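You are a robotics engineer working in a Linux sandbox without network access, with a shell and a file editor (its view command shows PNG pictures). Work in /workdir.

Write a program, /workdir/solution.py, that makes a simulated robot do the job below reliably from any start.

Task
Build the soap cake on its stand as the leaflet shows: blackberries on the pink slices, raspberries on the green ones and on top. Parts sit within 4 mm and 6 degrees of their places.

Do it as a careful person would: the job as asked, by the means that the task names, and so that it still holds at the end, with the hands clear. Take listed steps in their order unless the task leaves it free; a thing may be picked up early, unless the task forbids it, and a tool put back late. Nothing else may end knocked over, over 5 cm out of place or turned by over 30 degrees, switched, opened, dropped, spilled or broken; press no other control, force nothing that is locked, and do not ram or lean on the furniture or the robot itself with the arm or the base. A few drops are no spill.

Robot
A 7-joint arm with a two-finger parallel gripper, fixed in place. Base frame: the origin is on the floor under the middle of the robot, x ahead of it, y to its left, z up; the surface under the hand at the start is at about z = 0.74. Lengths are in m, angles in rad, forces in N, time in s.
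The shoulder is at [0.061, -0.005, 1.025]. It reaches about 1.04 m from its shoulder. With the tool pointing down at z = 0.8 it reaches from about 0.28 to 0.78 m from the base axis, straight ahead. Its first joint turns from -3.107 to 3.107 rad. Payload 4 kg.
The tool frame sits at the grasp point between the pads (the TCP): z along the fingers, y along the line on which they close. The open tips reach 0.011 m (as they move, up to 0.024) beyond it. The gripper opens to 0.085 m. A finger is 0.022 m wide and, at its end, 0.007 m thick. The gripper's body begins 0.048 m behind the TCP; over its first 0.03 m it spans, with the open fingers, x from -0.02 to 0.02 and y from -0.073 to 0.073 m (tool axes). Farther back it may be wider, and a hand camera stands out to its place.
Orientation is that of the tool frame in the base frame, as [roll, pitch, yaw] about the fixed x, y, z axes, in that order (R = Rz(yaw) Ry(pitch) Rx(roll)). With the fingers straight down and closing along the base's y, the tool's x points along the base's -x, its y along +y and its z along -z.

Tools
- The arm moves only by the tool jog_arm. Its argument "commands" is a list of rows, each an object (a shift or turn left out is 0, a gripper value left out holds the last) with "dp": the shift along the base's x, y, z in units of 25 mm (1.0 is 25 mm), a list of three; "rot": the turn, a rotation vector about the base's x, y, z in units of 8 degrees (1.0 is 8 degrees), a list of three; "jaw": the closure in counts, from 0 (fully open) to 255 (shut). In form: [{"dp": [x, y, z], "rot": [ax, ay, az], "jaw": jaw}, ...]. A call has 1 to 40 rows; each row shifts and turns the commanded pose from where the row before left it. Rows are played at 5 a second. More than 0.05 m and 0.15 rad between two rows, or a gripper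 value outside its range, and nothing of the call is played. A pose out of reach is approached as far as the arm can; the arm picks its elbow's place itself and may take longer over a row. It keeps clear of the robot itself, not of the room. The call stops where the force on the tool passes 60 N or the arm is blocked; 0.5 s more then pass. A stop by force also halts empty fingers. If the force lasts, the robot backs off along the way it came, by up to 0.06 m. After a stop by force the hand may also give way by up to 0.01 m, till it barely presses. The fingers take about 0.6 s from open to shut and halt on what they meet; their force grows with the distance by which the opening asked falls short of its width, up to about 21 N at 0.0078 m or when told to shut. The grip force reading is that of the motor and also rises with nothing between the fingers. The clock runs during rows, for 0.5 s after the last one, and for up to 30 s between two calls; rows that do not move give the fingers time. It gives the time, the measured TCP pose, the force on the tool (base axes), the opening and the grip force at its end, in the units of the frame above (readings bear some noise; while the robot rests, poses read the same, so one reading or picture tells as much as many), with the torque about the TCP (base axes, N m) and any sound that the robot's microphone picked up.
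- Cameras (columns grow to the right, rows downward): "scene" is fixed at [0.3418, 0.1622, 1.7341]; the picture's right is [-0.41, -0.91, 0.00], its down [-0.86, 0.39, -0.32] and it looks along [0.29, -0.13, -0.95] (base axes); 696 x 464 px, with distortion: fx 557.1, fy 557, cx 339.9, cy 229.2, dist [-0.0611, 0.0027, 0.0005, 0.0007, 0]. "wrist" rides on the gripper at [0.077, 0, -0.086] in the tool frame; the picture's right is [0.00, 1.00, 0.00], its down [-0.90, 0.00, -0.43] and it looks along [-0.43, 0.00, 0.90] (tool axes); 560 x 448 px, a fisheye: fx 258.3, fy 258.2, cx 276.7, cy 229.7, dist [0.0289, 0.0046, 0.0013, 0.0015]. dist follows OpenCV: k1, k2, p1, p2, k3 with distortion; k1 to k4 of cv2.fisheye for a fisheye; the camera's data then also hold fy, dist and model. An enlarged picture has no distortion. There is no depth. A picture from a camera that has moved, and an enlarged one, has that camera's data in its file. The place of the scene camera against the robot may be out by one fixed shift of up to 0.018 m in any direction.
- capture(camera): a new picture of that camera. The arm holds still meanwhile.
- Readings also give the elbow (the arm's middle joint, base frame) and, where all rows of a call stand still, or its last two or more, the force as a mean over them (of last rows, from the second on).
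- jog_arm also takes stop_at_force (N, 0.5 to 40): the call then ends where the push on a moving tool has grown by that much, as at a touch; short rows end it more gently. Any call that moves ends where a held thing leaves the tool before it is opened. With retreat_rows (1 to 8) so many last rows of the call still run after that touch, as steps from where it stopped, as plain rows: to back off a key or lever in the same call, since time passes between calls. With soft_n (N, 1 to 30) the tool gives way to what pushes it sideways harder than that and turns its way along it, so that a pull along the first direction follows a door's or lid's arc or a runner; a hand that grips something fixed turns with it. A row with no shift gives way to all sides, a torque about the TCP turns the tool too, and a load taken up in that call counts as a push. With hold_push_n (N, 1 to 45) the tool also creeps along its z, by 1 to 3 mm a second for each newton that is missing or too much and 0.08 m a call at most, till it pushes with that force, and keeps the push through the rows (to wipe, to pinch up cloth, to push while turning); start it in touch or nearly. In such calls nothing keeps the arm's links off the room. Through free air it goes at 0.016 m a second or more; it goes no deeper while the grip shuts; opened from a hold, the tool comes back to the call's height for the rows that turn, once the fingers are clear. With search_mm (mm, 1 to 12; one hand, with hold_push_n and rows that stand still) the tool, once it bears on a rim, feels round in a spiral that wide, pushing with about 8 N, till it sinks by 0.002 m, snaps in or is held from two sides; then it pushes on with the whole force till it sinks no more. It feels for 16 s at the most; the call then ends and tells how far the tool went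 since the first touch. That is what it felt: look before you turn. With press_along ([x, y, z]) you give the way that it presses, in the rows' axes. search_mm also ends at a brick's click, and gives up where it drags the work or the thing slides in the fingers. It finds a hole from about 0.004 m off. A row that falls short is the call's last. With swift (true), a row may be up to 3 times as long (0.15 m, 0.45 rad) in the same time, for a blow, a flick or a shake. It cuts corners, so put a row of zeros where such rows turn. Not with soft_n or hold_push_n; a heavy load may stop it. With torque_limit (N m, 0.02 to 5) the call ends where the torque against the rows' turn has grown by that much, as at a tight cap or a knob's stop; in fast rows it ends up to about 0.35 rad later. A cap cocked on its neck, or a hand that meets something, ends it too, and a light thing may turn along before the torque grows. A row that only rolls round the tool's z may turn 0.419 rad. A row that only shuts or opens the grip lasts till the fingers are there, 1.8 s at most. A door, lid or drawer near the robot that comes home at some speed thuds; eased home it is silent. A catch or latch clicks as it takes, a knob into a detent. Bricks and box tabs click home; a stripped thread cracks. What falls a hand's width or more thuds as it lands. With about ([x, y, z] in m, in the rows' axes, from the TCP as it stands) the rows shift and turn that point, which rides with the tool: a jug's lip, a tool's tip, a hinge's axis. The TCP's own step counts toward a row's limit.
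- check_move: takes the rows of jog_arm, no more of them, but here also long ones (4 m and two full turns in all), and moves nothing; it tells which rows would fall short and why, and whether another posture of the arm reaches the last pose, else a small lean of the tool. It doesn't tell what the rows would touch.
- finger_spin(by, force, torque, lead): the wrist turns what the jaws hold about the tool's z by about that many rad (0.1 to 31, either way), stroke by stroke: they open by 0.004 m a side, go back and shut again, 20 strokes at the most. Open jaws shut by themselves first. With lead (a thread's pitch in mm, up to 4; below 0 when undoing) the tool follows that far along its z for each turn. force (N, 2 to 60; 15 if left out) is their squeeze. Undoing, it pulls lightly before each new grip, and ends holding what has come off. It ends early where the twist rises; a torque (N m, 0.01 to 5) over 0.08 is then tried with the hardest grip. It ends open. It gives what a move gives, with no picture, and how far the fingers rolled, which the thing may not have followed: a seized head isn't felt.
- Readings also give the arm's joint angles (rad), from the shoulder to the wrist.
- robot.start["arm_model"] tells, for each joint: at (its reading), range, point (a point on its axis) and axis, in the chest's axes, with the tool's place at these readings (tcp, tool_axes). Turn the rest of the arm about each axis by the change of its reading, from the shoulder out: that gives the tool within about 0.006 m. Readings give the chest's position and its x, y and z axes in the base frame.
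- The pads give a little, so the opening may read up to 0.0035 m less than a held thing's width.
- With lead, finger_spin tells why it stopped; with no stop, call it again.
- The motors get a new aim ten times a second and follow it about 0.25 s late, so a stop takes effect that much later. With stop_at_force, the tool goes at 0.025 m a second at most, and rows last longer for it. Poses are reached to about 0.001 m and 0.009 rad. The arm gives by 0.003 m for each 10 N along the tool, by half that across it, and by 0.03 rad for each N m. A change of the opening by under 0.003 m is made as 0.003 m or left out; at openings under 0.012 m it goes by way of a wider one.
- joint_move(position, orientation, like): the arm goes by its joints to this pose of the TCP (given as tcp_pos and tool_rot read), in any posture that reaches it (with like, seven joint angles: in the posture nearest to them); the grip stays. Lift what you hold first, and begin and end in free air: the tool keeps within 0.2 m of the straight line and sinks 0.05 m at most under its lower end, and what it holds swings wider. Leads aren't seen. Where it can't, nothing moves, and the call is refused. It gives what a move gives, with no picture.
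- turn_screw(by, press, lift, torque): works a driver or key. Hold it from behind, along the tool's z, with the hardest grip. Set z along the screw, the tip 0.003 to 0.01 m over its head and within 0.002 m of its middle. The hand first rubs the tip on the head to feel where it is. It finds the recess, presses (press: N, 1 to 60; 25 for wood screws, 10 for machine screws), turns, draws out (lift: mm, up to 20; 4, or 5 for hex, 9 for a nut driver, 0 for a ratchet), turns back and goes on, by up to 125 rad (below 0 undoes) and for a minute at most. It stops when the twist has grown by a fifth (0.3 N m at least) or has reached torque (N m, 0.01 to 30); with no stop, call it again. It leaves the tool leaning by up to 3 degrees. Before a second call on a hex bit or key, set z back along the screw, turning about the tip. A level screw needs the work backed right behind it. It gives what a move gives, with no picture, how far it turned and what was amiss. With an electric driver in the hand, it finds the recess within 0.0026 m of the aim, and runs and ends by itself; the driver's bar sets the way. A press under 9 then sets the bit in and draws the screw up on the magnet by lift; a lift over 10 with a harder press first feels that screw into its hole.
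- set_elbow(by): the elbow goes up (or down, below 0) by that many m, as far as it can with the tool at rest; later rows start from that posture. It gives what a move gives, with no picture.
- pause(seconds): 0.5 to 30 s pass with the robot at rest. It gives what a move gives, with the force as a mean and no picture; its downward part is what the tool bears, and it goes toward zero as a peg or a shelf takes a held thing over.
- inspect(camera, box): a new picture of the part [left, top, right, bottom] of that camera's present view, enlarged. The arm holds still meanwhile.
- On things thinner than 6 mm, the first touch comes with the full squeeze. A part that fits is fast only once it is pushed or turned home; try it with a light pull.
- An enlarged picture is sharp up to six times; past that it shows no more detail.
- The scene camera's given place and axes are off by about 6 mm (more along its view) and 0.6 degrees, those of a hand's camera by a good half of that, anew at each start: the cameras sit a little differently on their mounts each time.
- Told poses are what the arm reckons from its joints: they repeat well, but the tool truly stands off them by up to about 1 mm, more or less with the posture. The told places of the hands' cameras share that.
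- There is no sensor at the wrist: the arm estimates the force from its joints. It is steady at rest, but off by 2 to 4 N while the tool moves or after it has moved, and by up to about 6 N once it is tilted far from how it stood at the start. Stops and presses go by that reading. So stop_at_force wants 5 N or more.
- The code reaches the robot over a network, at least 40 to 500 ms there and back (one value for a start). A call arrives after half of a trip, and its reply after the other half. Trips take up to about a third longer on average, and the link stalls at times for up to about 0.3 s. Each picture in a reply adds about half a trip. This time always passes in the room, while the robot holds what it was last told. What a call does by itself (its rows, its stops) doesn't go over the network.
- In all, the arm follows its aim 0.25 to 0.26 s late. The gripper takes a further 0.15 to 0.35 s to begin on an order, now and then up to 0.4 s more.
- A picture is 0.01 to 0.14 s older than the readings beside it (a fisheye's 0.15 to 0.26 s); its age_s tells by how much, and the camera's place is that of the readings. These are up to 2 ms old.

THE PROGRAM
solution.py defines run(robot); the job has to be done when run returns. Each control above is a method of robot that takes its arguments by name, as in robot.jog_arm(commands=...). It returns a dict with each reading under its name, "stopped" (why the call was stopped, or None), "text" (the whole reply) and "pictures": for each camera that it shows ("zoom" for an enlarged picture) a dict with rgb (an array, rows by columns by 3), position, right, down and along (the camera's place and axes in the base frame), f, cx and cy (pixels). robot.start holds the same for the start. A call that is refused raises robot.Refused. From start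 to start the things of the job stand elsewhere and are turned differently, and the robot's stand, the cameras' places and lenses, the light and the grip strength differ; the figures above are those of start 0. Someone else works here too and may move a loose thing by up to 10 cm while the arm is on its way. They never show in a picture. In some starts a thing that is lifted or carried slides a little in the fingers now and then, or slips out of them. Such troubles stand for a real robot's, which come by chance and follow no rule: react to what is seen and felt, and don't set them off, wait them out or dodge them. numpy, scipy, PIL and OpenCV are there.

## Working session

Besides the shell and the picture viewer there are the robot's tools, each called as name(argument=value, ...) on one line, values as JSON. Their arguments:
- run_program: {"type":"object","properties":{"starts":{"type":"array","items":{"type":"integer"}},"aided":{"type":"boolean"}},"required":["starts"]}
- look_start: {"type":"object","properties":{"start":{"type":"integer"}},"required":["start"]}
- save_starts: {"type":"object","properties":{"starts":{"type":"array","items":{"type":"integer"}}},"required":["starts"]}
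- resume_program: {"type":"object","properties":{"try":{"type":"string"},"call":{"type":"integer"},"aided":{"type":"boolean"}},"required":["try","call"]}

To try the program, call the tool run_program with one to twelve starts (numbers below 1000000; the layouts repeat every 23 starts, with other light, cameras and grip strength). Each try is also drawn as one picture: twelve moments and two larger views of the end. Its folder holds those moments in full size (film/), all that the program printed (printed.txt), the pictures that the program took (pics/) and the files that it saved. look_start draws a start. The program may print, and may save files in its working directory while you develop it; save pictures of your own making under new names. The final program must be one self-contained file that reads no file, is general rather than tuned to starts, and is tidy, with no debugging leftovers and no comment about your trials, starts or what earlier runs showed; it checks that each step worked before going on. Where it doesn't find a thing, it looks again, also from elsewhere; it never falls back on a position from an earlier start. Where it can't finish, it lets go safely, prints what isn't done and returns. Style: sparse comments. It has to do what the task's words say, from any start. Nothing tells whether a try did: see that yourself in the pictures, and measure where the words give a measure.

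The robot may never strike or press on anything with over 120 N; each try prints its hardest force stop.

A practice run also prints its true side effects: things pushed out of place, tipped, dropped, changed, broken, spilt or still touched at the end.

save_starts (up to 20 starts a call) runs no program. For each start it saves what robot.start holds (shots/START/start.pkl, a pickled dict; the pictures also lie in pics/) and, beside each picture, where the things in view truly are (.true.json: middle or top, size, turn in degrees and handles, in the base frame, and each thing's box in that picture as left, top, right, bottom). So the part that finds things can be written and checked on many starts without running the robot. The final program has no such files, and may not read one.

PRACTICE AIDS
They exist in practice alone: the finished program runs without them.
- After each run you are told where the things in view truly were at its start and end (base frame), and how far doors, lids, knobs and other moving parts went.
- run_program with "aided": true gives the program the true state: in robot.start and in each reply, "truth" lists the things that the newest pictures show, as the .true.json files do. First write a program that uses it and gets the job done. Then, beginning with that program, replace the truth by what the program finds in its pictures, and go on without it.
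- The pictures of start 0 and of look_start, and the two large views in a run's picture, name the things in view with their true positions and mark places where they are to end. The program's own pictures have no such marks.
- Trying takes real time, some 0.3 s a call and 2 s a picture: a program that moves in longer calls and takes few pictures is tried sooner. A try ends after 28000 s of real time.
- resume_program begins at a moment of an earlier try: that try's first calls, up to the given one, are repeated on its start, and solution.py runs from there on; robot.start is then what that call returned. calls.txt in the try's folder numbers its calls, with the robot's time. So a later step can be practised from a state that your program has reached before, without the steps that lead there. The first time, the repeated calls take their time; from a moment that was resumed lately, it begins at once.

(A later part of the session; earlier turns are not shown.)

```bash
cd /workdir && cat src/f_job.py
```

```text
# ---------------------------------------------------------------- the job

LOOKOUTS = [(0.46, 0.15), (0.62, 0.32), (0.70, 0.05), (0.64, -0.28), (0.46, -0.25)]
MORE_LOOKOUTS = [(0.56, -0.08), (0.70, -0.14), (0.69, 0.22), (0.52, 0.42), (0.40, 0.30), (0.40, 0.0),
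                 (0.6, -0.33)]
OVERVIEW = [117, 50, 437, 370]
LOOKOUT_HEIGHT, CAMERA_DOWN = 1.05, 0.44


def ball(centre, radius):
    return centre + radius * np.vstack([np.eye(3), -np.eye(3)])


class Job:
    def __init__(self, robot):
        self.arm = Arm(robot)
        self.bench = self.planner = None
        self.held = self.in_hand = None
        self.last_seen = self.arm.pose[:3, 3]
        self.unchecked = self.cake_lost = False
        self.stops = self.mishaps = 0

    # -- moving and looking

    def outline(self):
        """Points on the hand and on what it holds, in tool axes."""
        points = hand_points(self.arm.opening)
        if self.held:
            points = np.vstack([points, apply(self.in_hand, self.held.kind.solid.corners)])
        return points

    def check_hold(self):
        if self.held and self.arm.opening < self.held.kind.width - 0.005:
            name, self.held = self.held.kind.name, None
            self.last_seen, self.unchecked = self.arm.pose[:3, 3], True
            self.mishaps += 1
            raise Surprise(f"the {name} slipped out of the fingers")

    def travel(self, goal):
        """Goes straight up, over all things and straight down to the goal."""
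        path = route(self.arm.pose, goal)
        heights = np.array([pose[2, 3] for pose in path]) + 0.03 * self.stops
        if self.bench:
            outline = self.outline()
            heights += [self.bench.headroom(apply(pose, outline)) for pose in path]
        apart = abs(np.arange(len(path)) - np.arange(len(path))[:, None])
        heights = (heights - 0.02 * np.maximum(apart - 1, 0)).max(1)
        path = [shifted(pose, (z - pose[2, 3]) * UP) for pose, z in zip(path, heights)]
        path = path[:1] + path + [path[-1], goal, goal]
        cramped = self.bench and min(elbow_room(pose, self.bench.shelf) for pose in path) < 0.22
        for leg in np.array_split(path, len(path) // (7 if cramped else 20) + 1):
            self.arm.raise_elbow()
            arrived = self.arm.follow(list(leg))
            self.check_hold()
            if not arrived:
                self.stops += 1
                self.unchecked = True
                raise (Surprise if self.stops < 3 else Stuck)(f"the arm was {self.arm.state['stopped']}")
            if self.arm.astray(leg[-1]):
                self.arm.snags.append(goal)
                self.arm.unwind()
                raise Surprise("the arm could not follow")

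    def overview(self, spot):
        self.travel(hand((*spot, LOOKOUT_HEIGHT), min(bearing(spot), 0), CAMERA_DOWN))
        if not self.held:
            self.arm.set_opening(FULL_OPENING)
        return self.arm.enlarge(OVERVIEW)

    def look_round(self, point, radius, aslant=False):
        """Views of a place from three sides, or aslant from five."""
        arm, views = self.arm, []
        headings, distance, slant = ((2.5, 1.25, 0, -1.25, -2.5), 0.22, 0.37) if aslant else (
            (2, 0, -2), 0.12 + radius, -0.1)
        side = np.copysign(1, wrap(hand_coordinates(arm.pose)[3] - bearing(point)))
        for heading in headings:
            for lean in (0, 0.15, -0.15, 0.3, -0.3, 0.45, 0.6):
                tool = arm.viewpoint(point, distance, side * heading, lean, slant)
                tool = shifted(tool, self.bench.headroom(apply(tool, self.outline())) * UP)
                if strain(tool) < 1 and elbow_room(tool, self.bench.shelf) > ELBOW_ROOM:
                    self.travel(tool)
                    views.append(arm.look_at(ball(point, radius)))
                    break
        return views

    # -- finding things

    def calibrate_on(self, stand):
        """Finds how the camera sits and where exactly the stand is; false if that fails."""
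        arm, views = self.arm, []
        centre = stand.pose[:3, 3] + STAND.height * UP
        for distance, heading, lean in ((0.26, 0, 0), (0.22, -1.7, 0), (0.2, 0, 0.28),
                                        (0.2, 0, -0.1), (0.22, 1.7, 0)):
            self.travel(arm.viewpoint(centre, distance, heading, lean))
            views.append(arm.look_at(centre + circle(0.115)))
        edges = calibrate(arm.camera, stand, views)
        stand.pose = frame(stand.pose[:3, 3], rib_yaw(stand, views))
        note("calibrated", views[0], [stand], edges=edges, yaw=np.degrees(yaw_of(stand.pose)))
        return edges > 0.4

    def prepare(self):
        """Looks the bench over."""
        camera = self.arm.camera
        self.arm.unwind()
        for spots in (LOOKOUTS, LOOKOUTS + MORE_LOOKOUTS):
            camera.error = np.eye(4)
            views = [self.overview(spot) for spot in spots]
            camera.balance(views)
            stand = find_stand(views)
            if stand and self.calibrate_on(stand):
                break
        else:
            raise Stuck("the stand is not to be seen")
        self.bench = Bench(stand, views)
        self.planner = Planner(self.bench, self.arm)
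        for view in views:
            self.bench.take_stock(view, 0.6)
        for part in self.bench.loose:
            part.doubtful = False
        return True

    def find_cake(self):
        """Finds the stand anew, with what is built on it."""
        bench = self.bench
        self.mishaps += 3
        stand = (find_stand([self.overview(spot) for spot in LOOKOUTS], bench.stand.middle)
                 or find_stand([self.overview(spot) for spot in MORE_LOOKOUTS]))
        if not stand:
            raise Stuck("the stand is not to be seen")
        bench.move_cake(frame(stand.pose[:3, 3], yaw_of(bench.stand.pose)))
        views = self.look_round(stand.middle, 0.12)
        fit([stand], views, np.array([0.01, 0.01, 0, 0, 0, 0]), reaches=(0.012, 0.008, 0.004, 0.002))
        turns = np.radians(np.arange(-44, 45, 0.5))
        poses = np.array([frame(stand.pose[:3, 3], yaw_of(bench.stand.pose) + turn) for turn in turns])
        scores = sum(agreement(view, part.kind, poses @ inverse(bench.stand.pose) @ part.pose)[0]
                     for view in views for part in bench.cake if part.kind in SLICES)
        empty = frame(stand.pose[:3, 3], rib_yaw(stand, views))
        bench.move_cake(poses[scores.argmax()] if bench.cake[1:] else empty)
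        note("found cake", views[0], bench.cake, yaw=np.degrees(yaw_of(bench.stand.pose)))
        self.cake_lost, self.unchecked = False, True

    def search(self, kind):
        """Looks from more and more places till enough parts of a kind are found."""
        bench = self.bench
        first = np.clip(self.last_seen[:2] - [0.07, 0], [0.40, -0.2], [0.66, 0.38])
        spots = [first] + sorted(LOOKOUTS, key=lambda spot: np.linalg.norm(spot - first)) + MORE_LOOKOUTS
        for keen in (False, True):
            tried = []
            for spot in spots:
                if not bench.lacks(kind):
                    return
                view = self.overview(spot)
                bench.take_stock(view, 0.6 if keen else 0.8)
                note("search", view, bench.loose, kind=kind.name, lacks=bench.lacks(kind))
                for pixel in bench.patches(view, kind.colour, bench.loose, strict=keen):
                    point = bench.meet(view, pixel)
                    if bench.lacks(kind) and all(np.linalg.norm(point - other) > 0.03 for other in tried):
                        tried.append(point)
                        self.locate(kind, point, keen)
        if bench.lacks(kind):
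            raise Stuck(f"a {kind.name} is not to be found")

    def locate(self, kind, point, keen):
        """Finds a part near a point, however it lies."""
        bench = self.bench
        views = self.look_round(point, kind.solid.radius + 0.035)
        rays = []
        for view in views:
            view.colours[bench.explained(view, bench.loose, strict=keen)] = HIDDEN
            pixels = np.argwhere(view.colours == kind.colour)[:, ::-1]
            if len(pixels) > 100:
                rays.append((view.eye, unit(view.rays(np.median(pixels, axis=0)))))
        if len(rays) < 2:
            return
        across = [np.eye(3) - np.outer(ray, ray) for _, ray in rays]
        centre = np.linalg.solve(sum(across), sum(a @ eye for a, (eye, _) in zip(across, rays)))
        poses = [place.pose for place in bench.next_places() if place.kind is kind]
        poses = [pose for pose in poses if np.linalg.norm((pose[:3, 3] - centre)[:2]) < 0.03]
        poses += list(any_poses(views, kind, centre))
        for view in views:
            view.sort_colours()
        others = bench.things()[1:]
        part = best_fit(views, kind, poses, others)
        if kind is CORE:
            part = best_fit(views, kind, [part.pose @ frame(z * UP) for z in (0, -0.007, 0.007, -0.014, 0.014)], others)
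            part = best_fit(views, kind, [piped_end_up(views, part)], others)
        note("locate", views[0], [part], match=part.match, tilt=np.degrees(tilt_of(part.pose)), n=len(views))
        if part.match > (0.4 if keen else 0.6) and part.corners[:, 2].min() > TABLE - 0.008:
            bench.lay_down(part)
            bench.add(part)

    def examine(self, berry):
        """Looks whether a berry stands or lies; true if that is settled."""
        others = self.bench.things(but=berry)
        self.last_seen = berry.middle
        self.arm.set_opening(FULL_OPENING)
        views = self.look_round(berry.middle, 0.03, aslant=True)
        if not views:
            return False
        fit_berry(berry, views, 0.012, others)
        if colour_share(views, berry, others)[0] < 0.5:
            self.bench.loose.remove(berry)
            raise Surprise(f"the {berry.kind.name} is not where it was")
        self.bench.lay_down(berry)
        lying, all_round = bare_foot(views, berry, others)
        if lying is None:
            berry.doubtful = not all_round
        else:
            berry.pose = lying
        return all_round or lying is not None

    def sight(self, part, span):
        """Finds a loose part anew from close by."""
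        kind, others = part.kind, self.bench.things(but=part)
        self.last_seen = part.middle
        view = self.arm.look_at(ball(part.middle, kind.solid.radius + span))
        if colour_share([view], part, others)[1] < 0.2:
            return
        turning = not kind.round or (tilt_of(part.pose) > 0.3 and kind not in BERRIES)
        poses = spun(part.pose, part.middle, np.radians([-16, -8, 0, 8, 16] if turning else [0]))
        part.pose = best_pose(view, kind, poses, span, span / 4, others=others)[0]
        edges = fit([part], [view], np.array([0.003, 0.003, 0, 0, 0, 0.1 * turning]), others=others)
        share = colour_share([view], part, others)[0]
        note("sight", view, [part], share=share, edges=edges)
        if min(share, edges) < (0.65 if tilt_of(part.pose) < 0.1 else 0.5):
            self.bench.loose.remove(part)
            raise Surprise(f"the {kind.name} is not where it was")

    def berry_slide(self, view):
        """How far the held berry seems to have slid, in tool axes; zero if hardly at all."""
        berry = self.held
        berry.pose = view.tool @ self.in_hand
        shifts = np.outer(np.arange(-0.009, 0.0091, 0.0005), unit(np.cross(view.tool[:3, 1], UP)))
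        shift = (best_outline([view], berry, shifts, self.bench.things()) - berry.pose)[:3, 3]
        note("held", view, [berry], shift=shift @ view.tool[:3, :3] * 1000)
        return shift @ view.tool[:3, :3] * (np.linalg.norm(shift) > 0.0027)

    def berry_steady(self, view):
        """Whether the held berry has kept its place in the fingers.

        The cake behind it can mislead, so a slide counts only if it shows over a bare spot too."""
        if self.berry_slide(view).any():
            if self.berry_slide(self.carry_aside()[1]).any():
                return False
            self.travel(view.tool)
        return True

    def sight_held(self, view):
        """Finds how the held part sits in the fingers; false if that doesn't show.

        The distance of a round part shows poorly, so it is corrected only after a clear slide."""
        part, others = self.held, self.bench.things()
        part.pose = view.tool @ self.in_hand
        before = part.pose  # dbg
        middle = part.middle
        sight, closing = unit(middle - view.eye), view.tool[:3, 1]
        axes = np.array([unit(np.cross(closing, sight)), closing, sight])
        start = best_pose(view, part.kind, [part.pose], 0.009, 0.003, axes[:2] * [[1], [0]], others)[0]
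        start = start if np.linalg.norm(start - part.pose) > 0.003 else part.pose
        free = None  # dbg
        for depth in (0.004, 0):
            part.pose = start
            edges = fit([part], [view], np.array([0.004, 0.001, depth, 0, 0.05, 0]), axes.T, others=others)
            free = (part.middle - middle) @ sight * 1000 if depth else free  # dbg
            if part.kind in SLICES or np.linalg.norm(part.middle - middle) > 0.0035:
                break
        found = confidence([view], part, edges, others) > 0.5
        if found:
            self.in_hand = inverse(view.tool) @ part.pose
        note("held", view, [part], edges=edges, share=colour_share([view], part, others)[0], free=free, shift=(part.middle - middle) @ view.tool[:3, :3] * 1000, pitch=np.degrees(turn_between(before, part.pose) @ closing))
        return found

    def sight_cake(self, views):
        """Finds where the cake stands as seen from here."""
        bench = self.bench
        guides = [part for part in bench.cake if part.kind in (STAND, *SLICES)]
        others = [thing for thing in bench.things() + [self.held] if thing and thing not in guides]
        guides = [Part(part.kind, part.pose) for part in guides]
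        edges = fit(guides, views, np.array([0.002, 0.002, 0.0001, 0, 0, 0]), others=others)
        note("cake", views[0], guides, edges=edges, shift=(guides[0].pose - bench.stand.pose)[:3, 3] * 1000)
        if edges < 0.3:
            self.cake_lost = True
            raise Surprise("the stand is not where it was")
        bench.move_cake(shifted(guides[0].pose, 0.5 * (TABLE - guides[0].pose[2, 3]) * UP))

    # -- checking

    def measure(self, place, views):
        """The part in a place as the views show it; None if it isn't there."""
        kind, others = place.kind, self.bench.things(but=place.part)
        part = Part(kind, place.part.pose)
        if kind in BERRIES:
            edges = fit_berry(part, views, 0.007, others)
        else:
            height, turn = 0.002 * (len(views) > 1 or kind in SLICES), 0.03 * (kind in SLICES)
            edges = fit([part], views, np.array([0.003, 0.003, height, 0.02, 0.02, turn]), others=others)
        share, seen = colour_share(views, part, others)  # dbg
        note("measure", views[0], [part], n=len(views), edges=edges, share=share, seen=seen, miss=(inverse(place.pose) @ part.pose)[:3, 3] * 1000, used=place.miss(part.pose))
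        hidden = colour_share(views, part, others)[1] < 0.15
        return part if hidden or confidence(views, part, edges, others) > 0.45 else None

    def check_cake(self):
        """Looks at the cake from all sides; what is not in its place counts as loose again."""
        bench = self.bench
        views = self.look_round(bench.stand.pose[:3, 3] + 0.09 * UP, 0.1)
        self.sight_cake(views)
        for place in [place for place in bench.places if place.part]:
            self.last_seen = place.part.middle
            part = place.base.part and self.measure(place, views)
            place.part = None
            if not part:
                note("misplaced", views[0], [], kind=place.kind.name)  # dbg
                continue
            laden = any(other.part for other in bench.places if other.base is place)
            if place.holds(part) or laden or not self.planner.possible_grips([part], top_grips):
                place.accept(part)
            else:
                note("misplaced", views[0], [part], used=place.miss(part.pose))
                bench.loose.append(part)
        self.unchecked = False

    # -- handling

    def pick(self, part, grip, play):
        arm, kind, width = self.arm, part.kind, part.kind.across(grip)

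        def tool(height):
            return shifted(part.pose @ grip, height * way_out(part.pose @ grip))

        arm.set_opening(min(arm.opening, width + play))
        self.travel(tool(HOVER))
        arm.set_opening(width + play)
        self.sight(part, 0.012)
        if self.planner.effort(part, part.pose, grip, play) == np.inf:
            raise Surprise(f"the {kind.name} needs another grip")
        for height in (HOVER / 2, 0):
            if not arm.feel_to(tool(height)):
                arm.follow([tool(HOVER)] * 2)
                arm.snags.append(tool(0))
                self.bench.loose.remove(part)
                raise Surprise("the fingers met something")
            self.sight(part, 0.006)
        arm.settle(tool(0), np.zeros(3), 0.0012)
        arm.set_opening(0)
        self.bench.loose.remove(part)
        meant, seen = inverse(grip), inverse(arm.pose) @ part.pose
        middle = apply(meant, kind.solid.middle)
        slack = np.r_[apply(seen, kind.solid.middle) - middle, turn_between(meant, seen)]
        shallow = kind in BERRIES and slack[2] > 0.002
        if shallow or abs(arm.opening - width) > (0.005 if part.doubtful else 0.003):
            note("bad grip", opening=arm.opening, slack=slack[:3] * 1000)
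            arm.snags.append(tool(0))
            arm.set_opening(max(arm.opening + RELEASE, width + play))
            arm.follow([tool(HOVER)] * 2)
            raise Surprise(f"the {kind.name} is not held well")
        self.held, self.in_hand = part, twist(slack * [1, 0, 1, 0, 1, 0], middle) @ meant
        note("gripped", opening=arm.opening, slack=slack[:3] * 1000, lean=np.arccos(-grip[2, 2]))

    def drag(self, part):
        """Draws a part out of a tight spot with the fingertips."""
        arm = self.arm
        tool, shift = self.planner.way_to_drag(part)
        note("drag", None, [part], shift=shift * 1000)
        arm.set_opening(0)
        self.travel(shifted(tool, 0.02 * UP))
        if not arm.feel_to(shifted(tool, -0.01 * UP), 0.002):
            arm.follow([arm.pose] * 4 + [shifted(arm.pose, shift)], 0.003, hold_push_n=8)
        arm.follow([shifted(arm.pose, 0.04 * UP)] * 2, 0.015)
        self.bench.loose.remove(part)
        self.last_seen, self.unchecked = part.middle + shift, True
        self.mishaps += 4

    def let_go(self):
        """Opens a little and lifts the hand off the part."""
        arm, part = self.arm, self.held
        part.pose = arm.pose @ self.in_hand
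        arm.set_opening(part.kind.across(inverse(self.in_hand)) + RELEASE)
        self.held = None
        arm.follow([shifted(arm.pose, 0.04 * UP)] * 2, 0.015)
        return part

    def put(self, place, seat):
        """Brings the held part down into its place; false if it would not go in."""
        arm, kind = self.arm, place.kind

        def tool(height, nudge=0.0):
            pose = place.pose @ seat @ inverse(self.in_hand)
            return shifted(pose, height * UP + nudge * unit(np.cross(pose[:3, 1], UP)))

        body = apply(place.pose @ seat, kind.body.corners)
        entry = self.bench.rise(body + 0.003 * UP, 0.003) + 0.003
        self.travel(tool(entry + 0.012))
        place.tries += 1
        for nudge in np.array([0, 0, 1, -1]) * (0.0012 if kind in SLICES else 0.002):
            view = arm.look_at(np.vstack([ball(arm.pose[:3, 3], 0.03), place.pose[:3, 3] + circle(0.09)]))
            if not (self.berry_steady if kind in BERRIES else self.sight_held)(view):
                return False
            self.sight_cake([view])
            if self.planner.effort(self.held, place.pose @ seat, inverse(self.in_hand), RELEASE) == np.inf:
                return False
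            foot = self.in_hand[:3, 3]
            clear = arm.settle(tool(entry, nudge), foot, 0.0007)
            if clear and kind in SLICES:
                clear = arm.settle(tool(0.007, nudge), foot, 0.0005)
            if clear:
                arm.feel_to(tool(0 if kind in BERRIES else -0.001, nudge), 0.002)
            self.check_hold()
            note("put", short=(arm.pose - tool(0))[:3, 3] * 1000, entry=entry * 1000)
            if arm.pose[2, 3] < tool(0.0022 if place.tries < 2 else 0.0035)[2, 3]:
                return True
            arm.follow([tool(entry + 0.012)] * 2, 0.015)
            self.check_hold()
        return False

    def carry_aside(self):
        """Takes the held part over a free spot; gives the pose for it there and a view of it."""
        arm, planner, spot = self.arm, self.planner, self.bench.free_spot()
        pose = planner.rest(self.held, inverse(self.in_hand), spot, planner.lying_poses(self.held, spot))[1]
        if pose is None:
            pose = arm.pose @ self.in_hand
            pose[:3, 3] = spot
        self.travel(shifted(pose @ inverse(self.in_hand), HOVER * UP))
        return pose, arm.look_at(ball(arm.pose[:3, 3], 0.05))

    def set_aside(self):
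        """Stands the held part on a free spot."""
        arm, part = self.arm, self.held
        pose, view = self.carry_aside()
        if part.kind in BERRIES:
            self.in_hand = shifted(self.in_hand, self.berry_slide(view))
        known = part.kind in BERRIES or self.sight_held(view)
        tool, level = pose @ inverse(self.in_hand), self.bench.level(pose[:3, 3])
        lowest = apply(tool, self.outline())[:, 2].min()
        if arm.feel_to(shifted(tool, (level + 0.008 - lowest) * UP)):
            arm.feel_to(shifted(tool, (level - 0.002 - lowest) * UP), 0.002)
        self.check_hold()
        if known and apply(arm.pose, self.outline())[:, 2].min() > level + 0.012:
            self.bench.taken_spots.append(pose[:3, 3])
            arm.follow([shifted(arm.pose, 0.04 * UP)] * 2, 0.015)
            raise Surprise("the free spot is taken")
        self.last_seen = self.let_go().middle
        note("aside", None, [part], tilt=np.degrees(tilt_of(part.pose)))
        if tilt_of(part.pose) > 0.7:
            self.bench.taken_spots.append(part.middle)
        if tilt_of(part.pose) < 0.7 or part.kind in BERRIES:
            upright = frame(np.r_[part.middle[:2], level], yaw_of(part.pose))
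            self.bench.loose.append(Part(part.kind, upright @ frame(-part.kind.solid.middle * [1, 1, 0])))

    def adopt(self, part, place):
        """Leaves a part that has fallen into its place there; false if it sits too badly."""
        if part.doubtful:
            self.examine(part)
        if place.holds(part):
            place.accept(part)
        elif place.miss(part.pose) < 2.5 and not place.rechecked:
            place.part, part.pose = part, place.pose
            place.rechecked = self.unchecked = True
        else:
            return False
        self.bench.loose.remove(part)
        return True

    def fetch(self, places):
        """Takes a part for one of the places, unless one turns out to be in its place."""
        self.search(places[0].kind)
        for place, part in itertools.product(places, self.bench.loose):
            if part.kind is place.kind and place.miss(part.pose) < 2.5 and self.adopt(part, place):
                return
        choice = self.planner.choose(places)
        if not choice:
            self.drag(self.bench.parts_for(places[0])[0])
            return
        part, grip, play = choice
        if not (part.doubtful and tilt_of(part.pose) < 0.3 and self.examine(part)):
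            self.pick(part, grip, play)

    def deliver(self, places):
        """Sets the held part in one of the places and looks how it sits, or else sets it aside."""
        places = [place for place in places if place.kind is self.held.kind]
        _, place, seat = self.planner.seat(self.held, inverse(self.in_hand), places)
        if not (place and self.put(place, seat)):
            self.unchecked |= place is not None
            self.mishaps += 1
            self.set_aside()
            return
        place.part = self.let_go()
        place.part.pose, place.error = place.pose, None
        view = self.arm.look_at(place.pose[:3, 3] + circle(0.08))
        self.sight_cake([view])
        part = self.measure(place, [view])
        self.unchecked |= len(places) == 1 or not (part and place.holds(part))

    def advance(self):
        """Does the next thing that is due; true once the cake is done."""
        places = self.bench.next_places()
        if self.mishaps > 25 and not self.unchecked:
            raise Stuck("too much has gone wrong")
        if self.cake_lost:
            self.find_cake()
        elif self.held:
            self.deliver(places)
        elif self.unchecked:
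            self.check_cake()
        elif places:
            self.fetch(places)
        else:
            return True
        return False

    def withdraw(self):
        """Puts down what is still held and takes the hand clear."""
        if self.held:
            self.set_aside()
        self.travel(hand((*LOOKOUTS[0], LOOKOUT_HEIGHT)))
        return True

    def report(self):
        if not self.bench:
            print("Not done: nothing of the cake is built.")
            return
        faults = []
        for place in self.bench.places:
            if not place.part:
                faults.append(f"a {place.kind.name} is missing")
            elif place.error is None:
                faults.append(f"a {place.kind.name} is not checked")
            elif place.error > 1:
                faults.append(f"a {place.kind.name} is out of place")
        print(f"Not done: {', '.join(faults)}." if faults else "The cake is built.")


def persist(robot, action, tries):
    """Repeats an action till it is done; false if it can't be."""
    for _ in range(tries):
        try:
            if action():
                return True
        except Surprise as surprise:
            note("surprise", why=str(surprise))
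            print(f"Looking again: {surprise}.")
        except (Stuck, robot.Refused) as problem:
            note("stuck", why=str(problem))
            print(f"Giving up: {problem}.")
            break
    return False


def run(robot):
    job = Job(robot)
    if persist(robot, job.prepare, 3):
        persist(robot, job.advance, 150)
    persist(robot, job.withdraw, 3)
    job.report()
```

```bash
cd /workdir && cat src/a_geometry.py src/b_vision.py
```

```text
"""Builds the soap cake on its stand, guided by the wrist camera.

Every part has a small 3-D model. Its colours find it in a picture and its edges
give its pose: on the table, in the fingers and at last on the cake.
"""
import functools
import itertools

import cv2
import numpy as np
from scipy.spatial import ConvexHull
from scipy.spatial.transform import Rotation

TABLE = 0.740
TRAY_FLOOR = 0.004
STAND_FLOOR = 0.046
SLICE_RADIUS, SLICE_SIZE = 0.056, (0.052, 0.060, 0.054)
RING_HEIGHT = 0.007
BERRY_MIDDLE, BERRY_REST = 0.009, np.radians(104)   # a fallen berry rests with its tip a little down
TOLERANCE, TURN_TOLERANCE = 0.004, np.radians(6)
UP = np.array([0.0, 0.0, 1.0])
FLIP = np.diag([1.0, -1.0, -1.0, 1.0])


# ---------------------------------------------------------------- geometry

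def wrap(angle, period=2 * np.pi):
    return (angle + period / 2) % period - period / 2


def unit(v):
    return v / (np.linalg.norm(v, axis=-1, keepdims=True) + 1e-12)


def frame(position=(0, 0, 0), yaw=0.0, pitch=0.0, roll=0.0):
    pose = np.eye(4)
    pose[:3, :3] = Rotation.from_euler("ZYX", [yaw, pitch, roll]).as_matrix()
    pose[:3, 3] = position
    return pose


def shifted(pose, by):
    pose = pose.copy()
    pose[:3, 3] += by
    return pose


def twist(step, centre=np.zeros(3)):
    """The motion that turns by step[3:] about centre and shifts by step[:3]."""
    pose = np.eye(4)
    pose[:3, :3] = Rotation.from_rotvec(step[3:]).as_matrix()
    pose[:3, 3] = step[:3] + centre - pose[:3, :3] @ centre
    return pose


def inverse(pose):
    return np.linalg.inv(pose)


def apply(pose, points):
    return points @ pose[:3, :3].T + pose[:3, 3]


def turn_between(a, b):
    return Rotation.from_matrix(b[:3, :3] @ a[:3, :3].T).as_rotvec()


def yaw_of(pose):
    return np.arctan2(pose[1, 0], pose[0, 0])


def tilt_of(pose):
    return np.arccos(np.clip(pose[2, 2], -1, 1))


def circle(radius, z=0.0, count=36, x=0.0):
    angles = np.arange(count) * 2 * np.pi / count
    return np.c_[x + radius * np.cos(angles), radius * np.sin(angles), np.full(count, z)]


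def lathe(profile, count=36, x=0.0):
    return np.vstack([circle(r, z, count, x) for r, z in profile])


def box(xs, ys, zs):
    return np.array(list(itertools.product(xs, ys, zs)), float)


def along_loop(corners, spacing):
    """Evenly spaced points on a closed polygon, with its direction at each."""
    sides = np.roll(corners, -1, axis=0) - corners
    lengths = np.linalg.norm(sides, axis=1)
    ends = np.cumsum(lengths)
    at = np.arange(spacing / 2, ends[-1], spacing)
    side = np.searchsorted(ends, at)
    directions = unit(sides)[side]
    return corners[side] + directions * (at - ends[side] + lengths[side])[:, None], directions


class Solid:
    """A convex body."""

    def __init__(self, points):
        hull = ConvexHull(points)
        self.corners = points[hull.vertices]
        _, first = np.unique(hull.equations.round(4) + 0.0, axis=0, return_index=True)
        self.normals, self.offsets = hull.equations[first, :3], hull.equations[first, 3]
        self.middle = (points.min(0) + points.max(0)) / 2
        self.radius = np.linalg.norm(points - self.middle, axis=1).max()

    def distance(self, points):
        return (points @ self.normals.T + self.offsets).max(-1)

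    def exit(self, points, directions, margin=0.0):
        """How far each ray runs till it leaves the body; 0 where it misses."""
        gap = margin - points @ self.normals.T - self.offsets
        rate = directions @ self.normals.T + 1e-12
        enter = np.where(rate < 0, gap / rate, -np.inf).max(-1)
        leave = np.where(rate > 0, gap / rate, np.inf).min(-1)
        return np.where(enter < leave, np.maximum(leave, 0), 0)


# ---------------------------------------------------------------- the parts

MAT, TRAY, STEEL, PAPER, CREAM, PINK, GREEN, RED, PURPLE, OTHER, HIDDEN = range(11)

# Hues are (log R/G, log B/G) less those of the mat.
HUES = {
    MAT: [(0, 0), (0.08, -0.05), (0.06, 0.06)],
    TRAY: [(-0.28, 0.19)],
    STEEL: [(-0.365, 0.245)],
    PAPER: [(-0.21, 0.11)],
    CREAM: [(-0.21, 0.02), (-0.26, -0.12), (-0.15, -0.02), (-0.33, -0.02)],
    PINK: [(0.33, 0.21), (0.48, 0.2)],
    GREEN: [(-0.75, -0.03)],
    RED: [(0.72, 0.12), (1.0, 0.1)],
    PURPLE: [(0.0, 0.56), (0.2, 0.85)],
    OTHER: [(-0.52, 0.42), (-0.1, -0.22), (0.28, -0.28)],
}
PUREST = {STEEL: (-0.42, 0.28), CREAM: (-0.26, -0.03), PINK: (0.65, 0.2),
          GREEN: (-0.95, -0.05), RED: (1.1, 0.1), PURPLE: (0.3, 1.0)}


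class Kind:
    """The model of a part, with its origin in the middle of its foot and z up."""

    def __init__(self, name, colour, body, width=0.0, grip_height=0.0, seat=0.0):
        self.name, self.colour = name, colour
        self.width, self.grip_height, self.seat = width, grip_height, seat
        self.body = self.solid = Solid(body)
        self.height = body[:, 2].max()
        self.ring = None
        self.round = True
        self.spots = np.zeros((0, 8))   # point, normal, colour, area
        self.lines = np.zeros((0, 9))   # point, direction away from the colour, normal

    def across(self, grip):
        """The width between the pads of a tool with this pose in the part's axes."""
        return self.width if self.round else SLICE_SIZE[abs(grip[:3, 1]).argmax()]

    def add_spots(self, points, normals, colour, area):
        rest = np.broadcast_to(normals, points.shape), np.tile([colour, area], (len(points), 1))
        self.spots = np.vstack([self.spots, np.hstack([points, *rest])])

    def add_line(self, points, away, normals):
        rest = np.broadcast_to(away, points.shape), np.broadcast_to(normals, points.shape)
        self.lines = np.vstack([self.lines, np.hstack([points, *rest])])

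    def add_faces(self, outline, levels, ring_x, ring_inner):
        """Colours of a prism with a ring of piped cream on its top."""
        pitch = np.ptp(outline[:, 0]) / 11
        rim, directions = along_loop(outline, 1.5 * pitch)
        for z in levels:
            self.add_spots(rim + z * UP, np.cross(directions, UP), self.colour, 3)
        steps = np.arange(-7, 8) * pitch
        grid = box(steps, steps, [0])
        grid = grid[self.body.distance(grid + self.height / 2 * UP) < -0.002]
        radius = np.hypot(grid[:, 0] - ring_x, grid[:, 1])
        bare = (radius < ring_inner - 0.002) | (radius > ring_inner + 0.009)
        self.add_spots(grid[::2], -UP, self.colour, 2)
        self.add_spots(grid[bare] + self.height * UP, UP, self.colour, 1.5)

        top, out = self.height, circle(1, count=18)
        self.add_spots(circle(ring_inner + 0.0037, top + 0.005, 18, ring_x), UP, CREAM, 2.5)
        self.add_spots(circle(ring_inner + 0.005, top + 0.004, 18, ring_x), unit(out + 0.3 * UP), CREAM, 2)
        ring = lathe([(ring_inner + 0.0078, top), (ring_inner + 0.0078, top + 0.004),
                      (ring_inner + 0.005, top + RING_HEIGHT)], 16, ring_x)
        self.ring = Solid(ring)
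        self.solid = Solid(np.vstack([self.body.corners, ring]))


def slice_kind(name, colour):
    inner, outer, gap, half, height = 0.030, 0.082, 0.0015, np.pi / 8, 0.047
    nose = inner * np.tan(half) - gap / np.cos(half)
    arc = np.linspace(-1, 1, 7) * (half - gap / outer)
    outline = np.vstack([[inner, nose, 0], [inner, -nose, 0],
                         outer * np.c_[np.cos(arc), np.sin(arc), 0 * arc]]) - [SLICE_RADIUS, 0, 0]
    kind = Kind(name, colour, np.vstack([outline, outline + height * UP]), SLICE_SIZE[0], 0.025, 0.0012)
    kind.round = False
    kind.add_faces(outline, (0.007, 0.023, 0.040), kind.seat, 0.012)
    rim, directions = along_loop(outline, 0.005)
    for stripe, side in itertools.product((0.0148, 0.0315), (-1, 1)):
        kind.add_line(rim + (stripe + 0.0022 * side) * UP, -side * UP, np.cross(directions, UP))
    return kind


def drum_kind(name, colour, radius, height, ring_inner, grip_height):
    profile = [(radius - 0.0018, 0), (radius, 0.0018), (radius, height)]
    kind = Kind(name, colour, lathe(profile, 24), 2 * radius, grip_height)
    kind.add_faces(circle(radius), height * np.array([0.5, 0.7, 0.9]), 0, ring_inner)
    if colour == CREAM:
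        profile += [(radius - 0.0012, height + 0.004), (radius - 0.004, height + 0.006)]
        kind.body, kind.ring = Solid(lathe(profile, 24)), None
    else:
        kind.add_line(circle(radius, height), UP, circle(1))
        kind.add_line(circle(ring_inner, height + 0.002), circle(1), UP)
    return kind


def berry_kind(name, colour):
    body = lathe([(0.0094, 0), (0.0107, 0.003), (0.0109, 0.0075), (0.01, 0.012), (0.0076, 0.016),
                  (0.0043, 0.0188), (0.001, 0.0198)], 16)
    kind = Kind(name, colour, body, 0.02, 0.002)
    outward = unit(body - BERRY_MIDDLE * UP)
    kind.add_spots(body - 0.0015 * outward, outward, colour, 1)
    kind.solid = Solid(lathe([(0.011, 0), (0.011, 0.012), (0.005, 0.021)], 8))
    return kind


def stand_kind():
    kind = Kind("stand", STEEL, lathe([(0.094, 0.037), (0.094, 0.045), (0.0915, 0.052)], 60))
    kind.solid = Solid(lathe([(0.095, 0), (0.095, 0.052)], 24))
    return kind


PINK_SLICE = slice_kind("pink slice", PINK)
GREEN_SLICE = slice_kind("green slice", GREEN)
CORE = drum_kind("core", CREAM, 0.0281, 0.069, 0.020, 0.056)
TIER = drum_kind("tier", PINK, 0.0187, 0.028, 0.0112, 0.010)
BLACKBERRY = berry_kind("blackberry", PURPLE)
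RASPBERRY = berry_kind("raspberry", RED)
STAND = stand_kind()
KINDS = (PINK_SLICE, GREEN_SLICE, CORE, TIER, BLACKBERRY, RASPBERRY)
SLICES, BERRIES = KINDS[:2], KINDS[4:]


class Part:
    def __init__(self, kind, pose):
        self.kind, self.pose = kind, pose
        self.match = 1.0
        self.doubtful = kind in BERRIES   # a berry on its side looks much like one that stands

    @property
    def middle(self):
        return apply(self.pose, self.kind.solid.middle)

    @property
    def corners(self):
        return apply(self.pose, self.kind.solid.corners)

    def distance(self, points):
        return self.kind.solid.distance(apply(inverse(self.pose), points))

    def exit(self, points, directions, margin=0.0):
        local = apply(inverse(self.pose), points)
        return self.kind.solid.exit(local, directions @ self.pose[:3, :3], margin)


# ---------------------------------------------------------------- the hand

def tip_depth(opening):
    """How far the fingertips reach beyond the TCP."""
    return np.sqrt(0.05715 ** 2 - (opening / 2 - 0.0051) ** 2) - 0.0325


def finger_pieces(opening):
    """Corner points of the convex pieces of both fingers and the palm, in tool axes."""
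    y, z = opening / 2, tip_depth(opening)
    tip = box((-0.011, 0.011), (y, y + 0.007), [z])
    heel = box((-0.011, 0.011), (y, y + 0.014), [z - 0.007])
    pad = box((-0.011, 0.011), (y, y + 0.016), [z - 0.032])
    joint = box((-0.014, 0.014), (y + 0.002, y + 0.031), [z - 0.047])
    link = box((-0.020, 0.020), (y + 0.010, y + 0.031), [z - 0.043])
    root = box((-0.020, 0.020), (0.006, max(0.045, y + 0.031)), [-0.070])
    pieces = [np.vstack(pair) for pair in ((tip, heel), (heel, pad), (pad, joint), (link, root))]
    pieces += [piece * [1, -1, 1] for piece in pieces]
    return pieces + [box((-0.020, 0.020), (-0.04, 0.04), (-0.048, -0.078))]


@functools.lru_cache(maxsize=64)
def hand_points(opening):
    """Points on the fingers, the body, the wrist and the camera, in tool axes."""
    body = box((-0.04, 0.04), (-0.045, 0.045), (-0.075, -0.16))
    camera = box((0.04, 0.102), (-0.025, 0.025), (-0.072, -0.125))
    wrist = box((-0.04, 0.04), (-0.04, 0.04), (-0.2, -0.31))
    corners = np.array(finger_pieces(opening) + [body, wrist, camera])
    a, b = np.triu_indices(8, 1)
    points = np.concatenate([corners, (corners[:, a] + corners[:, b]) / 2], axis=1).reshape(-1, 3)
    tips = points[points[:, 2] > tip_depth(opening) - 0.001]
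    return np.unique(np.vstack([points, tips * [0.5, 1, 1]]).round(4), axis=0)


# ---------------------------------------------------------------- seeing

def colour_table():
    names = np.array([name for name, hues in HUES.items() for _ in hues], np.uint8)
    hues = np.concatenate(list(HUES.values()))
    grid = np.stack(np.mgrid[-128:128, -128:128], -1) / 100
    return names[np.linalg.norm(grid[:, :, None] - hues, axis=-1).argmin(-1)]


COLOUR_TABLE = colour_table()
LIKENESS = np.eye(HIDDEN + 1)   # of the colour expected and the colour seen
LIKENESS[CREAM, PAPER] = LIKENESS[RED, PINK] = LIKENESS[PINK, RED] = 0.7
LIKENESS[PINK, MAT] = LIKENESS[CREAM, TRAY] = 0.25


def log_colours(rgb):
    """The hue and the brightness of each pixel."""
    log = np.log(cv2.GaussianBlur(rgb.astype(np.float32), (0, 0), 0.8) + 2)
    return log[..., ::2] - log[..., 1:2], log.mean(-1)


def camera_pose(picture):
    pose = np.eye(4)
    axes = np.array([picture["right"], picture["down"], picture["along"]]).T
    pose[:3, :3] = Rotation.from_matrix(axes).as_matrix()
    pose[:3, 3] = picture["position"]
    return pose


class Camera:
    """What is known of the wrist camera: its told mount, that mount's error, its colour cast."""

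    def __init__(self, picture, tool):
        self.lens = picture
        self.mount = inverse(tool) @ camera_pose(picture)
        self.error = np.eye(4)
        self.cast = np.zeros(2, np.float32)

    def balance(self, views):
        """Takes the colour cast from the mat, the commonest reddish brown."""
        hues = np.vstack([view.hue[::4, ::4].reshape(-1, 2) for view in views])
        self.cast[:] = 0.24, -0.15
        for radius in (0.17, 0.12, 0.08, 0.05):
            self.cast[:] = np.median(hues[np.linalg.norm(hues - self.cast, axis=1) < radius], 0)
        for view in views:
            view.sort_colours()

    def window(self, tool, points):
        """A square of the fisheye picture that holds these points."""
        local = apply(inverse(tool @ self.mount), points)
        angle = np.arccos(unit(local)[:, 2:])
        pixels = unit(local[:, :2]) * angle * (1 + self.lens["dist"][0] * angle ** 2)
        pixels = pixels * self.lens["f"] + [self.lens["cx"], self.lens["cy"]]
        middle = (pixels.min(0) + pixels.max(0)) / 2
        half = np.clip(np.ptp(pixels, axis=0).max() / 2, 45, 165)
        height, width = self.lens["rgb"].shape[:2]
        middle = np.clip(middle, half + 20, [width - half - 20, height - half - 20])
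        return [int(v) for v in np.r_[middle - half, middle + half]]


class View:
    """An enlarged wrist picture, sorted into colours."""

    def __init__(self, camera, picture, tool, opening):
        self.camera, self.tool = camera, tool
        self.f, self.centre = picture["f"], np.array([picture["cx"], picture["cy"]])
        self.hue, self.light = log_colours(picture["rgb"])
        self.opening = opening
        self.sort_colours()

    def sort_colours(self):
        self.hidden = np.zeros(self.light.shape, np.uint8)
        for piece in finger_pieces(self.opening):
            self.paint(self.hidden, apply(self.tool, piece), 1, margin=0.001)
< truncated lines 377-455 >
...ours = view.colours_at(points)
    seen = weights * (colours != HIDDEN)
    if others:
        seen *= ~screened(view.eye, points.mean(0), others)
    total = weights.sum(1)
    matching = (seen * LIKENESS[spots[:, 6].astype(int), colours]).sum(1)
    return (matching + 0.5 * 0.02 * total) / (seen.sum(1) + 0.02 * total), seen.sum(1) / total


def best_pose(view, kind, poses, span, step, axes=np.eye(3)[:2], others=()):
    """The best match among the poses, each shifted over ever finer grids along two axes."""
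    poses = np.array(poses)
    for keep in (8, 3, 1):
        steps = np.arange(-span, span + step / 2, step)
        shifts = box(steps, steps, [0])[:, :2] @ axes
        tried = np.repeat(poses[:, None], len(shifts), axis=1)
        tried[..., :3, 3] += shifts
        share, seen = agreement(view, kind, tried.reshape(-1, 4, 4), others)
        scores = (share * (0.7 + 0.3 * seen)).reshape(len(poses), -1) - np.linalg.norm(shifts, axis=1)
        best = np.argsort(-scores.max(1))[:keep]
        poses = tried[best, scores[best].argmax(1)]
        span, step = step, step / 2
    return poses[0], scores.max()


def any_poses(views, kind, centre):
    """Poses near the centre, any way up, that match all the views well."""
    random = np.random.default_rng(0)
    turning = kind not in BERRIES

    def scatter(poses, count, shift, turn):
        poses = np.repeat(poses, count, axis=0)
        middles = poses[:, :3, :3] @ kind.solid.middle + poses[:, :3, 3]
        turns = Rotation.from_rotvec(random.normal(0, turn * turning, (len(poses), 3))).as_matrix()
        poses[:, :3, :3] = turns @ poses[:, :3, :3]
        poses[:, :3, 3] = random.normal(middles, shift) - poses[:, :3, :3] @ kind.solid.middle
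        return poses.reshape(-1, count, 4, 4)

    tried = scatter(frame(centre - kind.solid.middle)[None], 4000, 0.006, 9).reshape(-1, 1, 4, 4)
    for keep, scale in ((80, 1), (60, 0.8), (40, 0.6), (25, 0.4), (15, 0.25), (12, 0.15), (10, 0)):
        results = [agreement(view, kind, tried.reshape(-1, 4, 4)) for view in views]
        scores = sum(share * (0.7 + 0.3 * seen) for share, seen in results).reshape(len(tried), -1)
        best = np.argsort(-scores.max(1))[:600]
        poses = tried[best, scores[best].argmax(1)]
        axes = poses[:, :3, 2 * kind.round:3].reshape(len(poses), -1)
        repeats = np.triu(np.linalg.norm(axes - axes[:, None], axis=-1) < 0.35, 1).any(0)
        poses = poses[~repeats][:keep]
        tried = np.hstack([poses[:, None], scatter(poses, 50, 0.005 * scale, 0.22 * scale)])
    return poses


def colour_share(views, part, others=()):
    """The share of the part in sight that shows its colours, and the most of it that a view shows."""
    share, seen = np.array([agreement(view, part.kind, part.pose[None], others) for view in views])[..., 0].T
    return np.average(share, weights=seen + 1e-6), seen.max()


def confidence(views, part, edges, others):
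    """How well a part's colours and edges agree with the views, from 0 to 1."""
    return colour_share(views, part, others)[0] * (0.4 + 0.6 * edges)


def spill(view, part):
    """The share of a band round the part's outline that has the part's colour too."""
    points = along_loop(view.silhouette(part.corners), 0.002)[0]
    outward = points - part.middle
    sight = unit(part.middle - view.eye)
    outward = unit(outward - np.outer(outward @ sight, sight))
    return np.mean(view.colours_at(points + 0.004 * outward) == part.kind.colour)


def spun(pose, centre, angles):
    return [twist(np.r_[0, 0, 0, angle * UP], centre) @ pose for angle in angles]


def model_edges(view, part, others):
    """Points on the part's visible edges, and in the picture the way out of its colour."""
    kind = part.kind
    corners = apply(part.pose, kind.body.corners)
    points, directions = along_loop(view.silhouette(corners), kind.body.radius / 18)
    away = np.cross(directions, view.eye - points)
    away *= np.sign(((points - corners.mean(0)) * away).sum(1))[:, None]
    if kind.ring:
        eye, local = apply(inverse(part.pose), view.eye), apply(inverse(part.pose), points)
        beyond = local - 0.03 * unit(eye - local)
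        clear = kind.ring.exit(beyond, unit(eye - local), 0.0012) == 0
        points, away = points[clear], away[clear]

    lines = apply(part.pose, kind.lines[:, :3])
    line_away, normals = (kind.lines[:, k:k + 3] @ part.pose[:3, :3].T for k in (3, 6))
    toward = unit(view.eye - lines)
    across = np.cross(np.cross(line_away, normals), toward)
    across *= np.sign((across * line_away).sum(1))[:, None]
    facing = (normals * toward).sum(1) > 0.25
    points, away = np.vstack([points, lines[facing]]), unit(np.vstack([away, across[facing]]))

    keep = (view.colours_at(points) != HIDDEN) & ~screened(view.eye, points, others)
    return points[keep], unit(away[keep] @ view.pose[:3, :2])


def find_edges(view, part, reach, others=()):
    """Model points, the normals of the sight planes through the edges found near them, and
    how many points were tried."""
    points, outward = model_edges(view, part, others)
    if not len(points):
        return points, points, 0
    pixels, sideways = view.pixels(points), outward[:, ::-1] * [1, -1]
    reach = reach / view.pixel_size(points)[:, None]
    step = np.maximum(reach / 14, 0.5)
    offsets = step * np.arange(-18, 19)
    line = pixels[:, None] + offsets[..., None] * outward[:, None]
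    lanes = [line + (k * step * sideways)[:, None] for k in (-3, 0, 3)]
    foreign = view.foreign(part.kind, lanes)

    def rise(values):
        sums = values[:, :-2] + values[:, 1:-1] + values[:, 2:]
        return (sums[:, 4:] - sums[:, :-4]) / 3

    strength = rise(foreign)
    if part.kind.colour == CREAM:
        strength += 0.15 * abs(rise(view.sample(view.light, line)))
    elif part.kind in SLICES:   # the dark gap to the next slice has much the same hue
        strength += 0.9 * np.maximum(-rise(view.sample(view.light, line)), 0)
    covered = view.sample(view.hidden, line)
    strength[(covered[:, :-6] | covered[:, 6:]) > 0] = 0
    offsets, rows = offsets[:, 3:-3], np.arange(len(points))
    peak = (strength * np.exp(-(offsets / np.maximum(reach, 3)) ** 2))[:, 1:-1].argmax(1) + 1
    before, top, after = (strength[rows, peak + k] for k in (-1, 0, 1))
    between = np.clip((after - before) / (2 * np.maximum(2 * top - before - after, 1e-6)), -1, 1)
    found = pixels + outward * (offsets[rows, peak] + between * step[:, 0])[:, None]
    normals = unit(np.cross(view.rays(found), view.rays(found + sideways)))
    return points[top > 0.035], normals[top > 0.035], len(points)


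def best_outline(views, part, shifts, others=()):
    """The pose, among shifted ones, at which a berry's outline shows the most contrast."""
    scores = -2 * np.linalg.norm(shifts, axis=1)
    for view in views:
        points, outward = model_edges(view, part, others)
        if len(points):
            pixels, step = view.pixels(points + shifts[:, None]), 0.001 * outward / view.pixel_size(part.middle)
            inside, outside = ([pixels + side * k * step for k in (0.7, 1.5, 2.5)] for side in (-1, 1))
            contrast = view.foreign(part.kind, outside) - view.foreign(part.kind, inside)
            clear = (view.sample(view.hidden, inside[-1]) | view.sample(view.hidden, outside[-1])) == 0
            scores += (contrast * clear).sum(1) / 100
    return shifted(part.pose, shifts[scores.argmax()])


def roughness(view, point):
    """The fine detail in a view, at the scale that things have at the point."""
    blur = 0.001 / view.pixel_size(point)
    fine, coarse = (cv2.GaussianBlur(view.light, (0, 0), k * blur) for k in (0.25, 0.8))
    return abs(fine - coarse)


def piped_end_up(views, core):
    """The core's pose or the reverse of it, whichever puts its top where the rough piping shows."""
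    length = CORE.body.corners[:, 2].max()
    poses = [core.pose, core.pose @ frame(length * UP, roll=np.pi)]
    piping, outward = circle(0.025, length - 0.003), unit(circle(1) + 0.5 * UP)
    total, weight = np.zeros((2, 2))
    for view in views:
        rough = roughness(view, core.middle)
        for k, pose in enumerate(poses):
            points = apply(pose, piping)
            shown = (outward @ pose[:3, :3].T * unit(view.eye - points)).sum(1) > 0.4
            shown &= view.colours_at(points) != HIDDEN
            total[k] += view.sample(rough, view.pixels(points)[None])[0] @ shown
            weight[k] += shown.sum()
    note("piping", rough=total / (weight + 1e-9) * 1000, weight=weight)
    return poses[((total + 0.02) / (weight + 1)).argmax()]


def bare_foot(views, berry, others=()):
    """The pose of a berry whose smooth foot shows, else None, and whether all its sides were in sight."""
    centre = apply(berry.pose, BERRY_MIDDLE * UP)
    poses = np.array([frame(centre, yaw, BERRY_REST) @ frame(-BERRY_MIDDLE * UP)
                      for yaw in np.radians(range(0, 360, 4))])
    foot = np.vstack([circle(0.002, count=6), circle(0.004, count=10), circle(0.0055, count=14)])
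    points = foot @ poses[:, :3, :3].transpose(0, 2, 1) + poses[:, None, :3, 3]
    skin = apply(berry.pose, berry.kind.spots[:, :3])
    total, weight = np.zeros((2, len(poses)))
    for view in views:
        rough, toward = roughness(view, centre), unit(view.eye - centre)
        clear = (view.colours_at(skin) != HIDDEN) & ~screened(view.eye, skin, others)
        facing = unit(skin - centre) @ toward > 0.5
        if clear[facing].mean() > 0.8:
            usual = view.sample(rough, view.pixels(skin[clear & facing])[None]).mean()
            shown = np.maximum(-poses[:, :3, 2] @ toward - 0.3, 0)
            total += shown * view.sample(rough, view.pixels(points)).mean(1) / usual
            weight += shown
    relative = (total + 0.1) / (weight + 0.1)
    note("foot", views[0], [Part(berry.kind, poses[relative.argmin()])], rough=relative.min(), weight=weight.min(), n=len(views), yaw=np.degrees(yaw_of(poses[relative.argmin()] @ frame(pitch=-np.pi / 2))))
    return poses[relative.argmin()] if relative.min() < 0.6 else None, weight.min() > 0.25


def robust_weights(misses, pixel, reach):
    noise = np.maximum(np.maximum(0.0003, 0.6 * pixel), reach / 5)
    return 1 / np.hypot(noise, misses) / 2


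def fit(parts, views, spread, axes=np.eye(3), reaches=(0.005, 0.003, 0.002, 0.0015), others=()):
    """Moves the parts as one onto their edges and tells which share of the edges fits.

    spread is how far they may be off, along and about the axes."""
    prior = np.kron(np.eye(2), axes.T) / np.maximum(spread, 1e-6)[:, None]
    centre, total, share = parts[0].middle, np.zeros(6), 0.0
    for reach in reaches:
        found, tried = [], 0
        for view, part in itertools.product(views, parts):
            screens = [other for other in (*parts, *others) if other is not part]
            points, normals, count = find_edges(view, part, reach, screens)
            found.append(np.c_[normals, np.cross(points - centre, normals),
                               ((points - view.eye) * normals).sum(1), view.pixel_size(points)])
            tried += count
        found = np.vstack(found)
        slopes, misses, pixel = found[:, :6], found[:, 6], found[:, 7]
        step = np.zeros(6)
        for _ in range(4):
            weights = robust_weights(misses + slopes @ step, pixel, reach)
            step = np.linalg.lstsq(np.vstack([slopes * weights[:, None], prior]),
                                   -np.r_[misses * weights, prior @ total], rcond=None)[0]
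        for part in parts:
            part.pose = twist(step, centre) @ part.pose
        centre, total = centre + step[:3], total + step
        share = (abs(misses + slopes @ step) < np.maximum(0.001, 1.5 * pixel)).sum() / max(tried, 20)
    return share


def best_fit(views, kind, poses, others):
    """The part that fits the views best, starting from each of the poses."""
    spread = np.array([0.004] * 3 + [0.1 * (kind not in BERRIES)] * 3)
    parts = [Part(kind, pose) for pose in poses]
    for part in parts:
        fit([part], views, spread, others=others)
        edges = fit([part], views, spread, reaches=(0.003, 0.0015), others=others)
        framed = np.mean([colour_share([view], part)[1] for view in views])
        part.match = confidence(views, part, edges, others) * min(framed + 0.2, 1)
    return max(parts, key=lambda part: part.match)


def fit_berry(berry, views, span, others):
    """Moves a berry by up to span onto its outline and tells which share of that fits."""
    steps = np.arange(-span, span + 0.0005, 0.001)
    berry.pose = best_outline(views, berry, box(steps, steps, [0]), others)
    spread = np.array([0.002, 0.002, 0.002 * (len(views) > 1), 0, 0, 0])
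    return fit([berry], views, spread, reaches=(0.002, 0.0015), others=others)


def calibrate(camera, stand, views):
    """Finds the error of the camera's mount and the stand's place from views of its rim."""
    spread = np.array([0.005] * 3 + [0.01] * 3 + [0.05, 0.05, 0.0005])
    total, share = np.zeros(9), 0.0
    for reach in (0.012, 0.008, 0.005, 0.003, 0.002, 0.002):
        found, tried = [], 0
        for view in views:
            points, normals, count = find_edges(view, stand, reach)
            sight, axes = points - view.eye, view.pose[:3, :3]
            found.append(np.c_[-normals @ axes, np.cross(normals, sight) @ axes, normals,
                               (sight * normals).sum(1), view.pixel_size(points)])
            tried += count
        found = np.vstack(found)
        slopes, misses, pixel = found[:, :9], found[:, 9], found[:, 10]
        step = np.zeros(9)
        for _ in range(4):
            weights = robust_weights(misses + slopes @ step, pixel, reach) / 3
            step = np.linalg.lstsq(np.vstack([slopes * weights[:, None], np.diag(1 / spread)]),
                                   -np.r_[misses * weights, total / spread], rcond=None)[0]
        camera.error = camera.error @ twist(step[:6])
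        stand.pose = shifted(stand.pose, step[6:])
        total += step
        share = (abs(misses + slopes @ step) < 0.001).sum() / max(tried, 20)
    return share


def rib_yaw(stand, views):
    """The stand's turn, within half a slice of the base's axes, from its eight ribs."""
    angles = np.radians(np.arange(0, 360, 0.25))
    spokes = np.c_[np.cos(angles), np.sin(angles), 0 * angles]
    points = np.linspace(0.040, 0.076, 20)[:, None, None] * spokes
    points += stand.pose[:3, 3] + (STAND_FLOOR + 0.002) * UP
    contrast = 0
    for view in views:
        light = view.sample(view.light, view.pixels(points))
        ridge = abs(light - (np.roll(light, 14, 1) + np.roll(light, -14, 1)) / 2)
        contrast += np.minimum(ridge, 0.15) * (view.colours_at(points) != HIDDEN)
    folded = contrast.mean(0).reshape(8, -1).mean(0)
    folded = sum(np.roll(folded, k) * np.exp(-(k / 10) ** 2) for k in range(-25, 26))
    return wrap(angles[folded.argmax()] - np.pi / 8, np.pi / 4)
```

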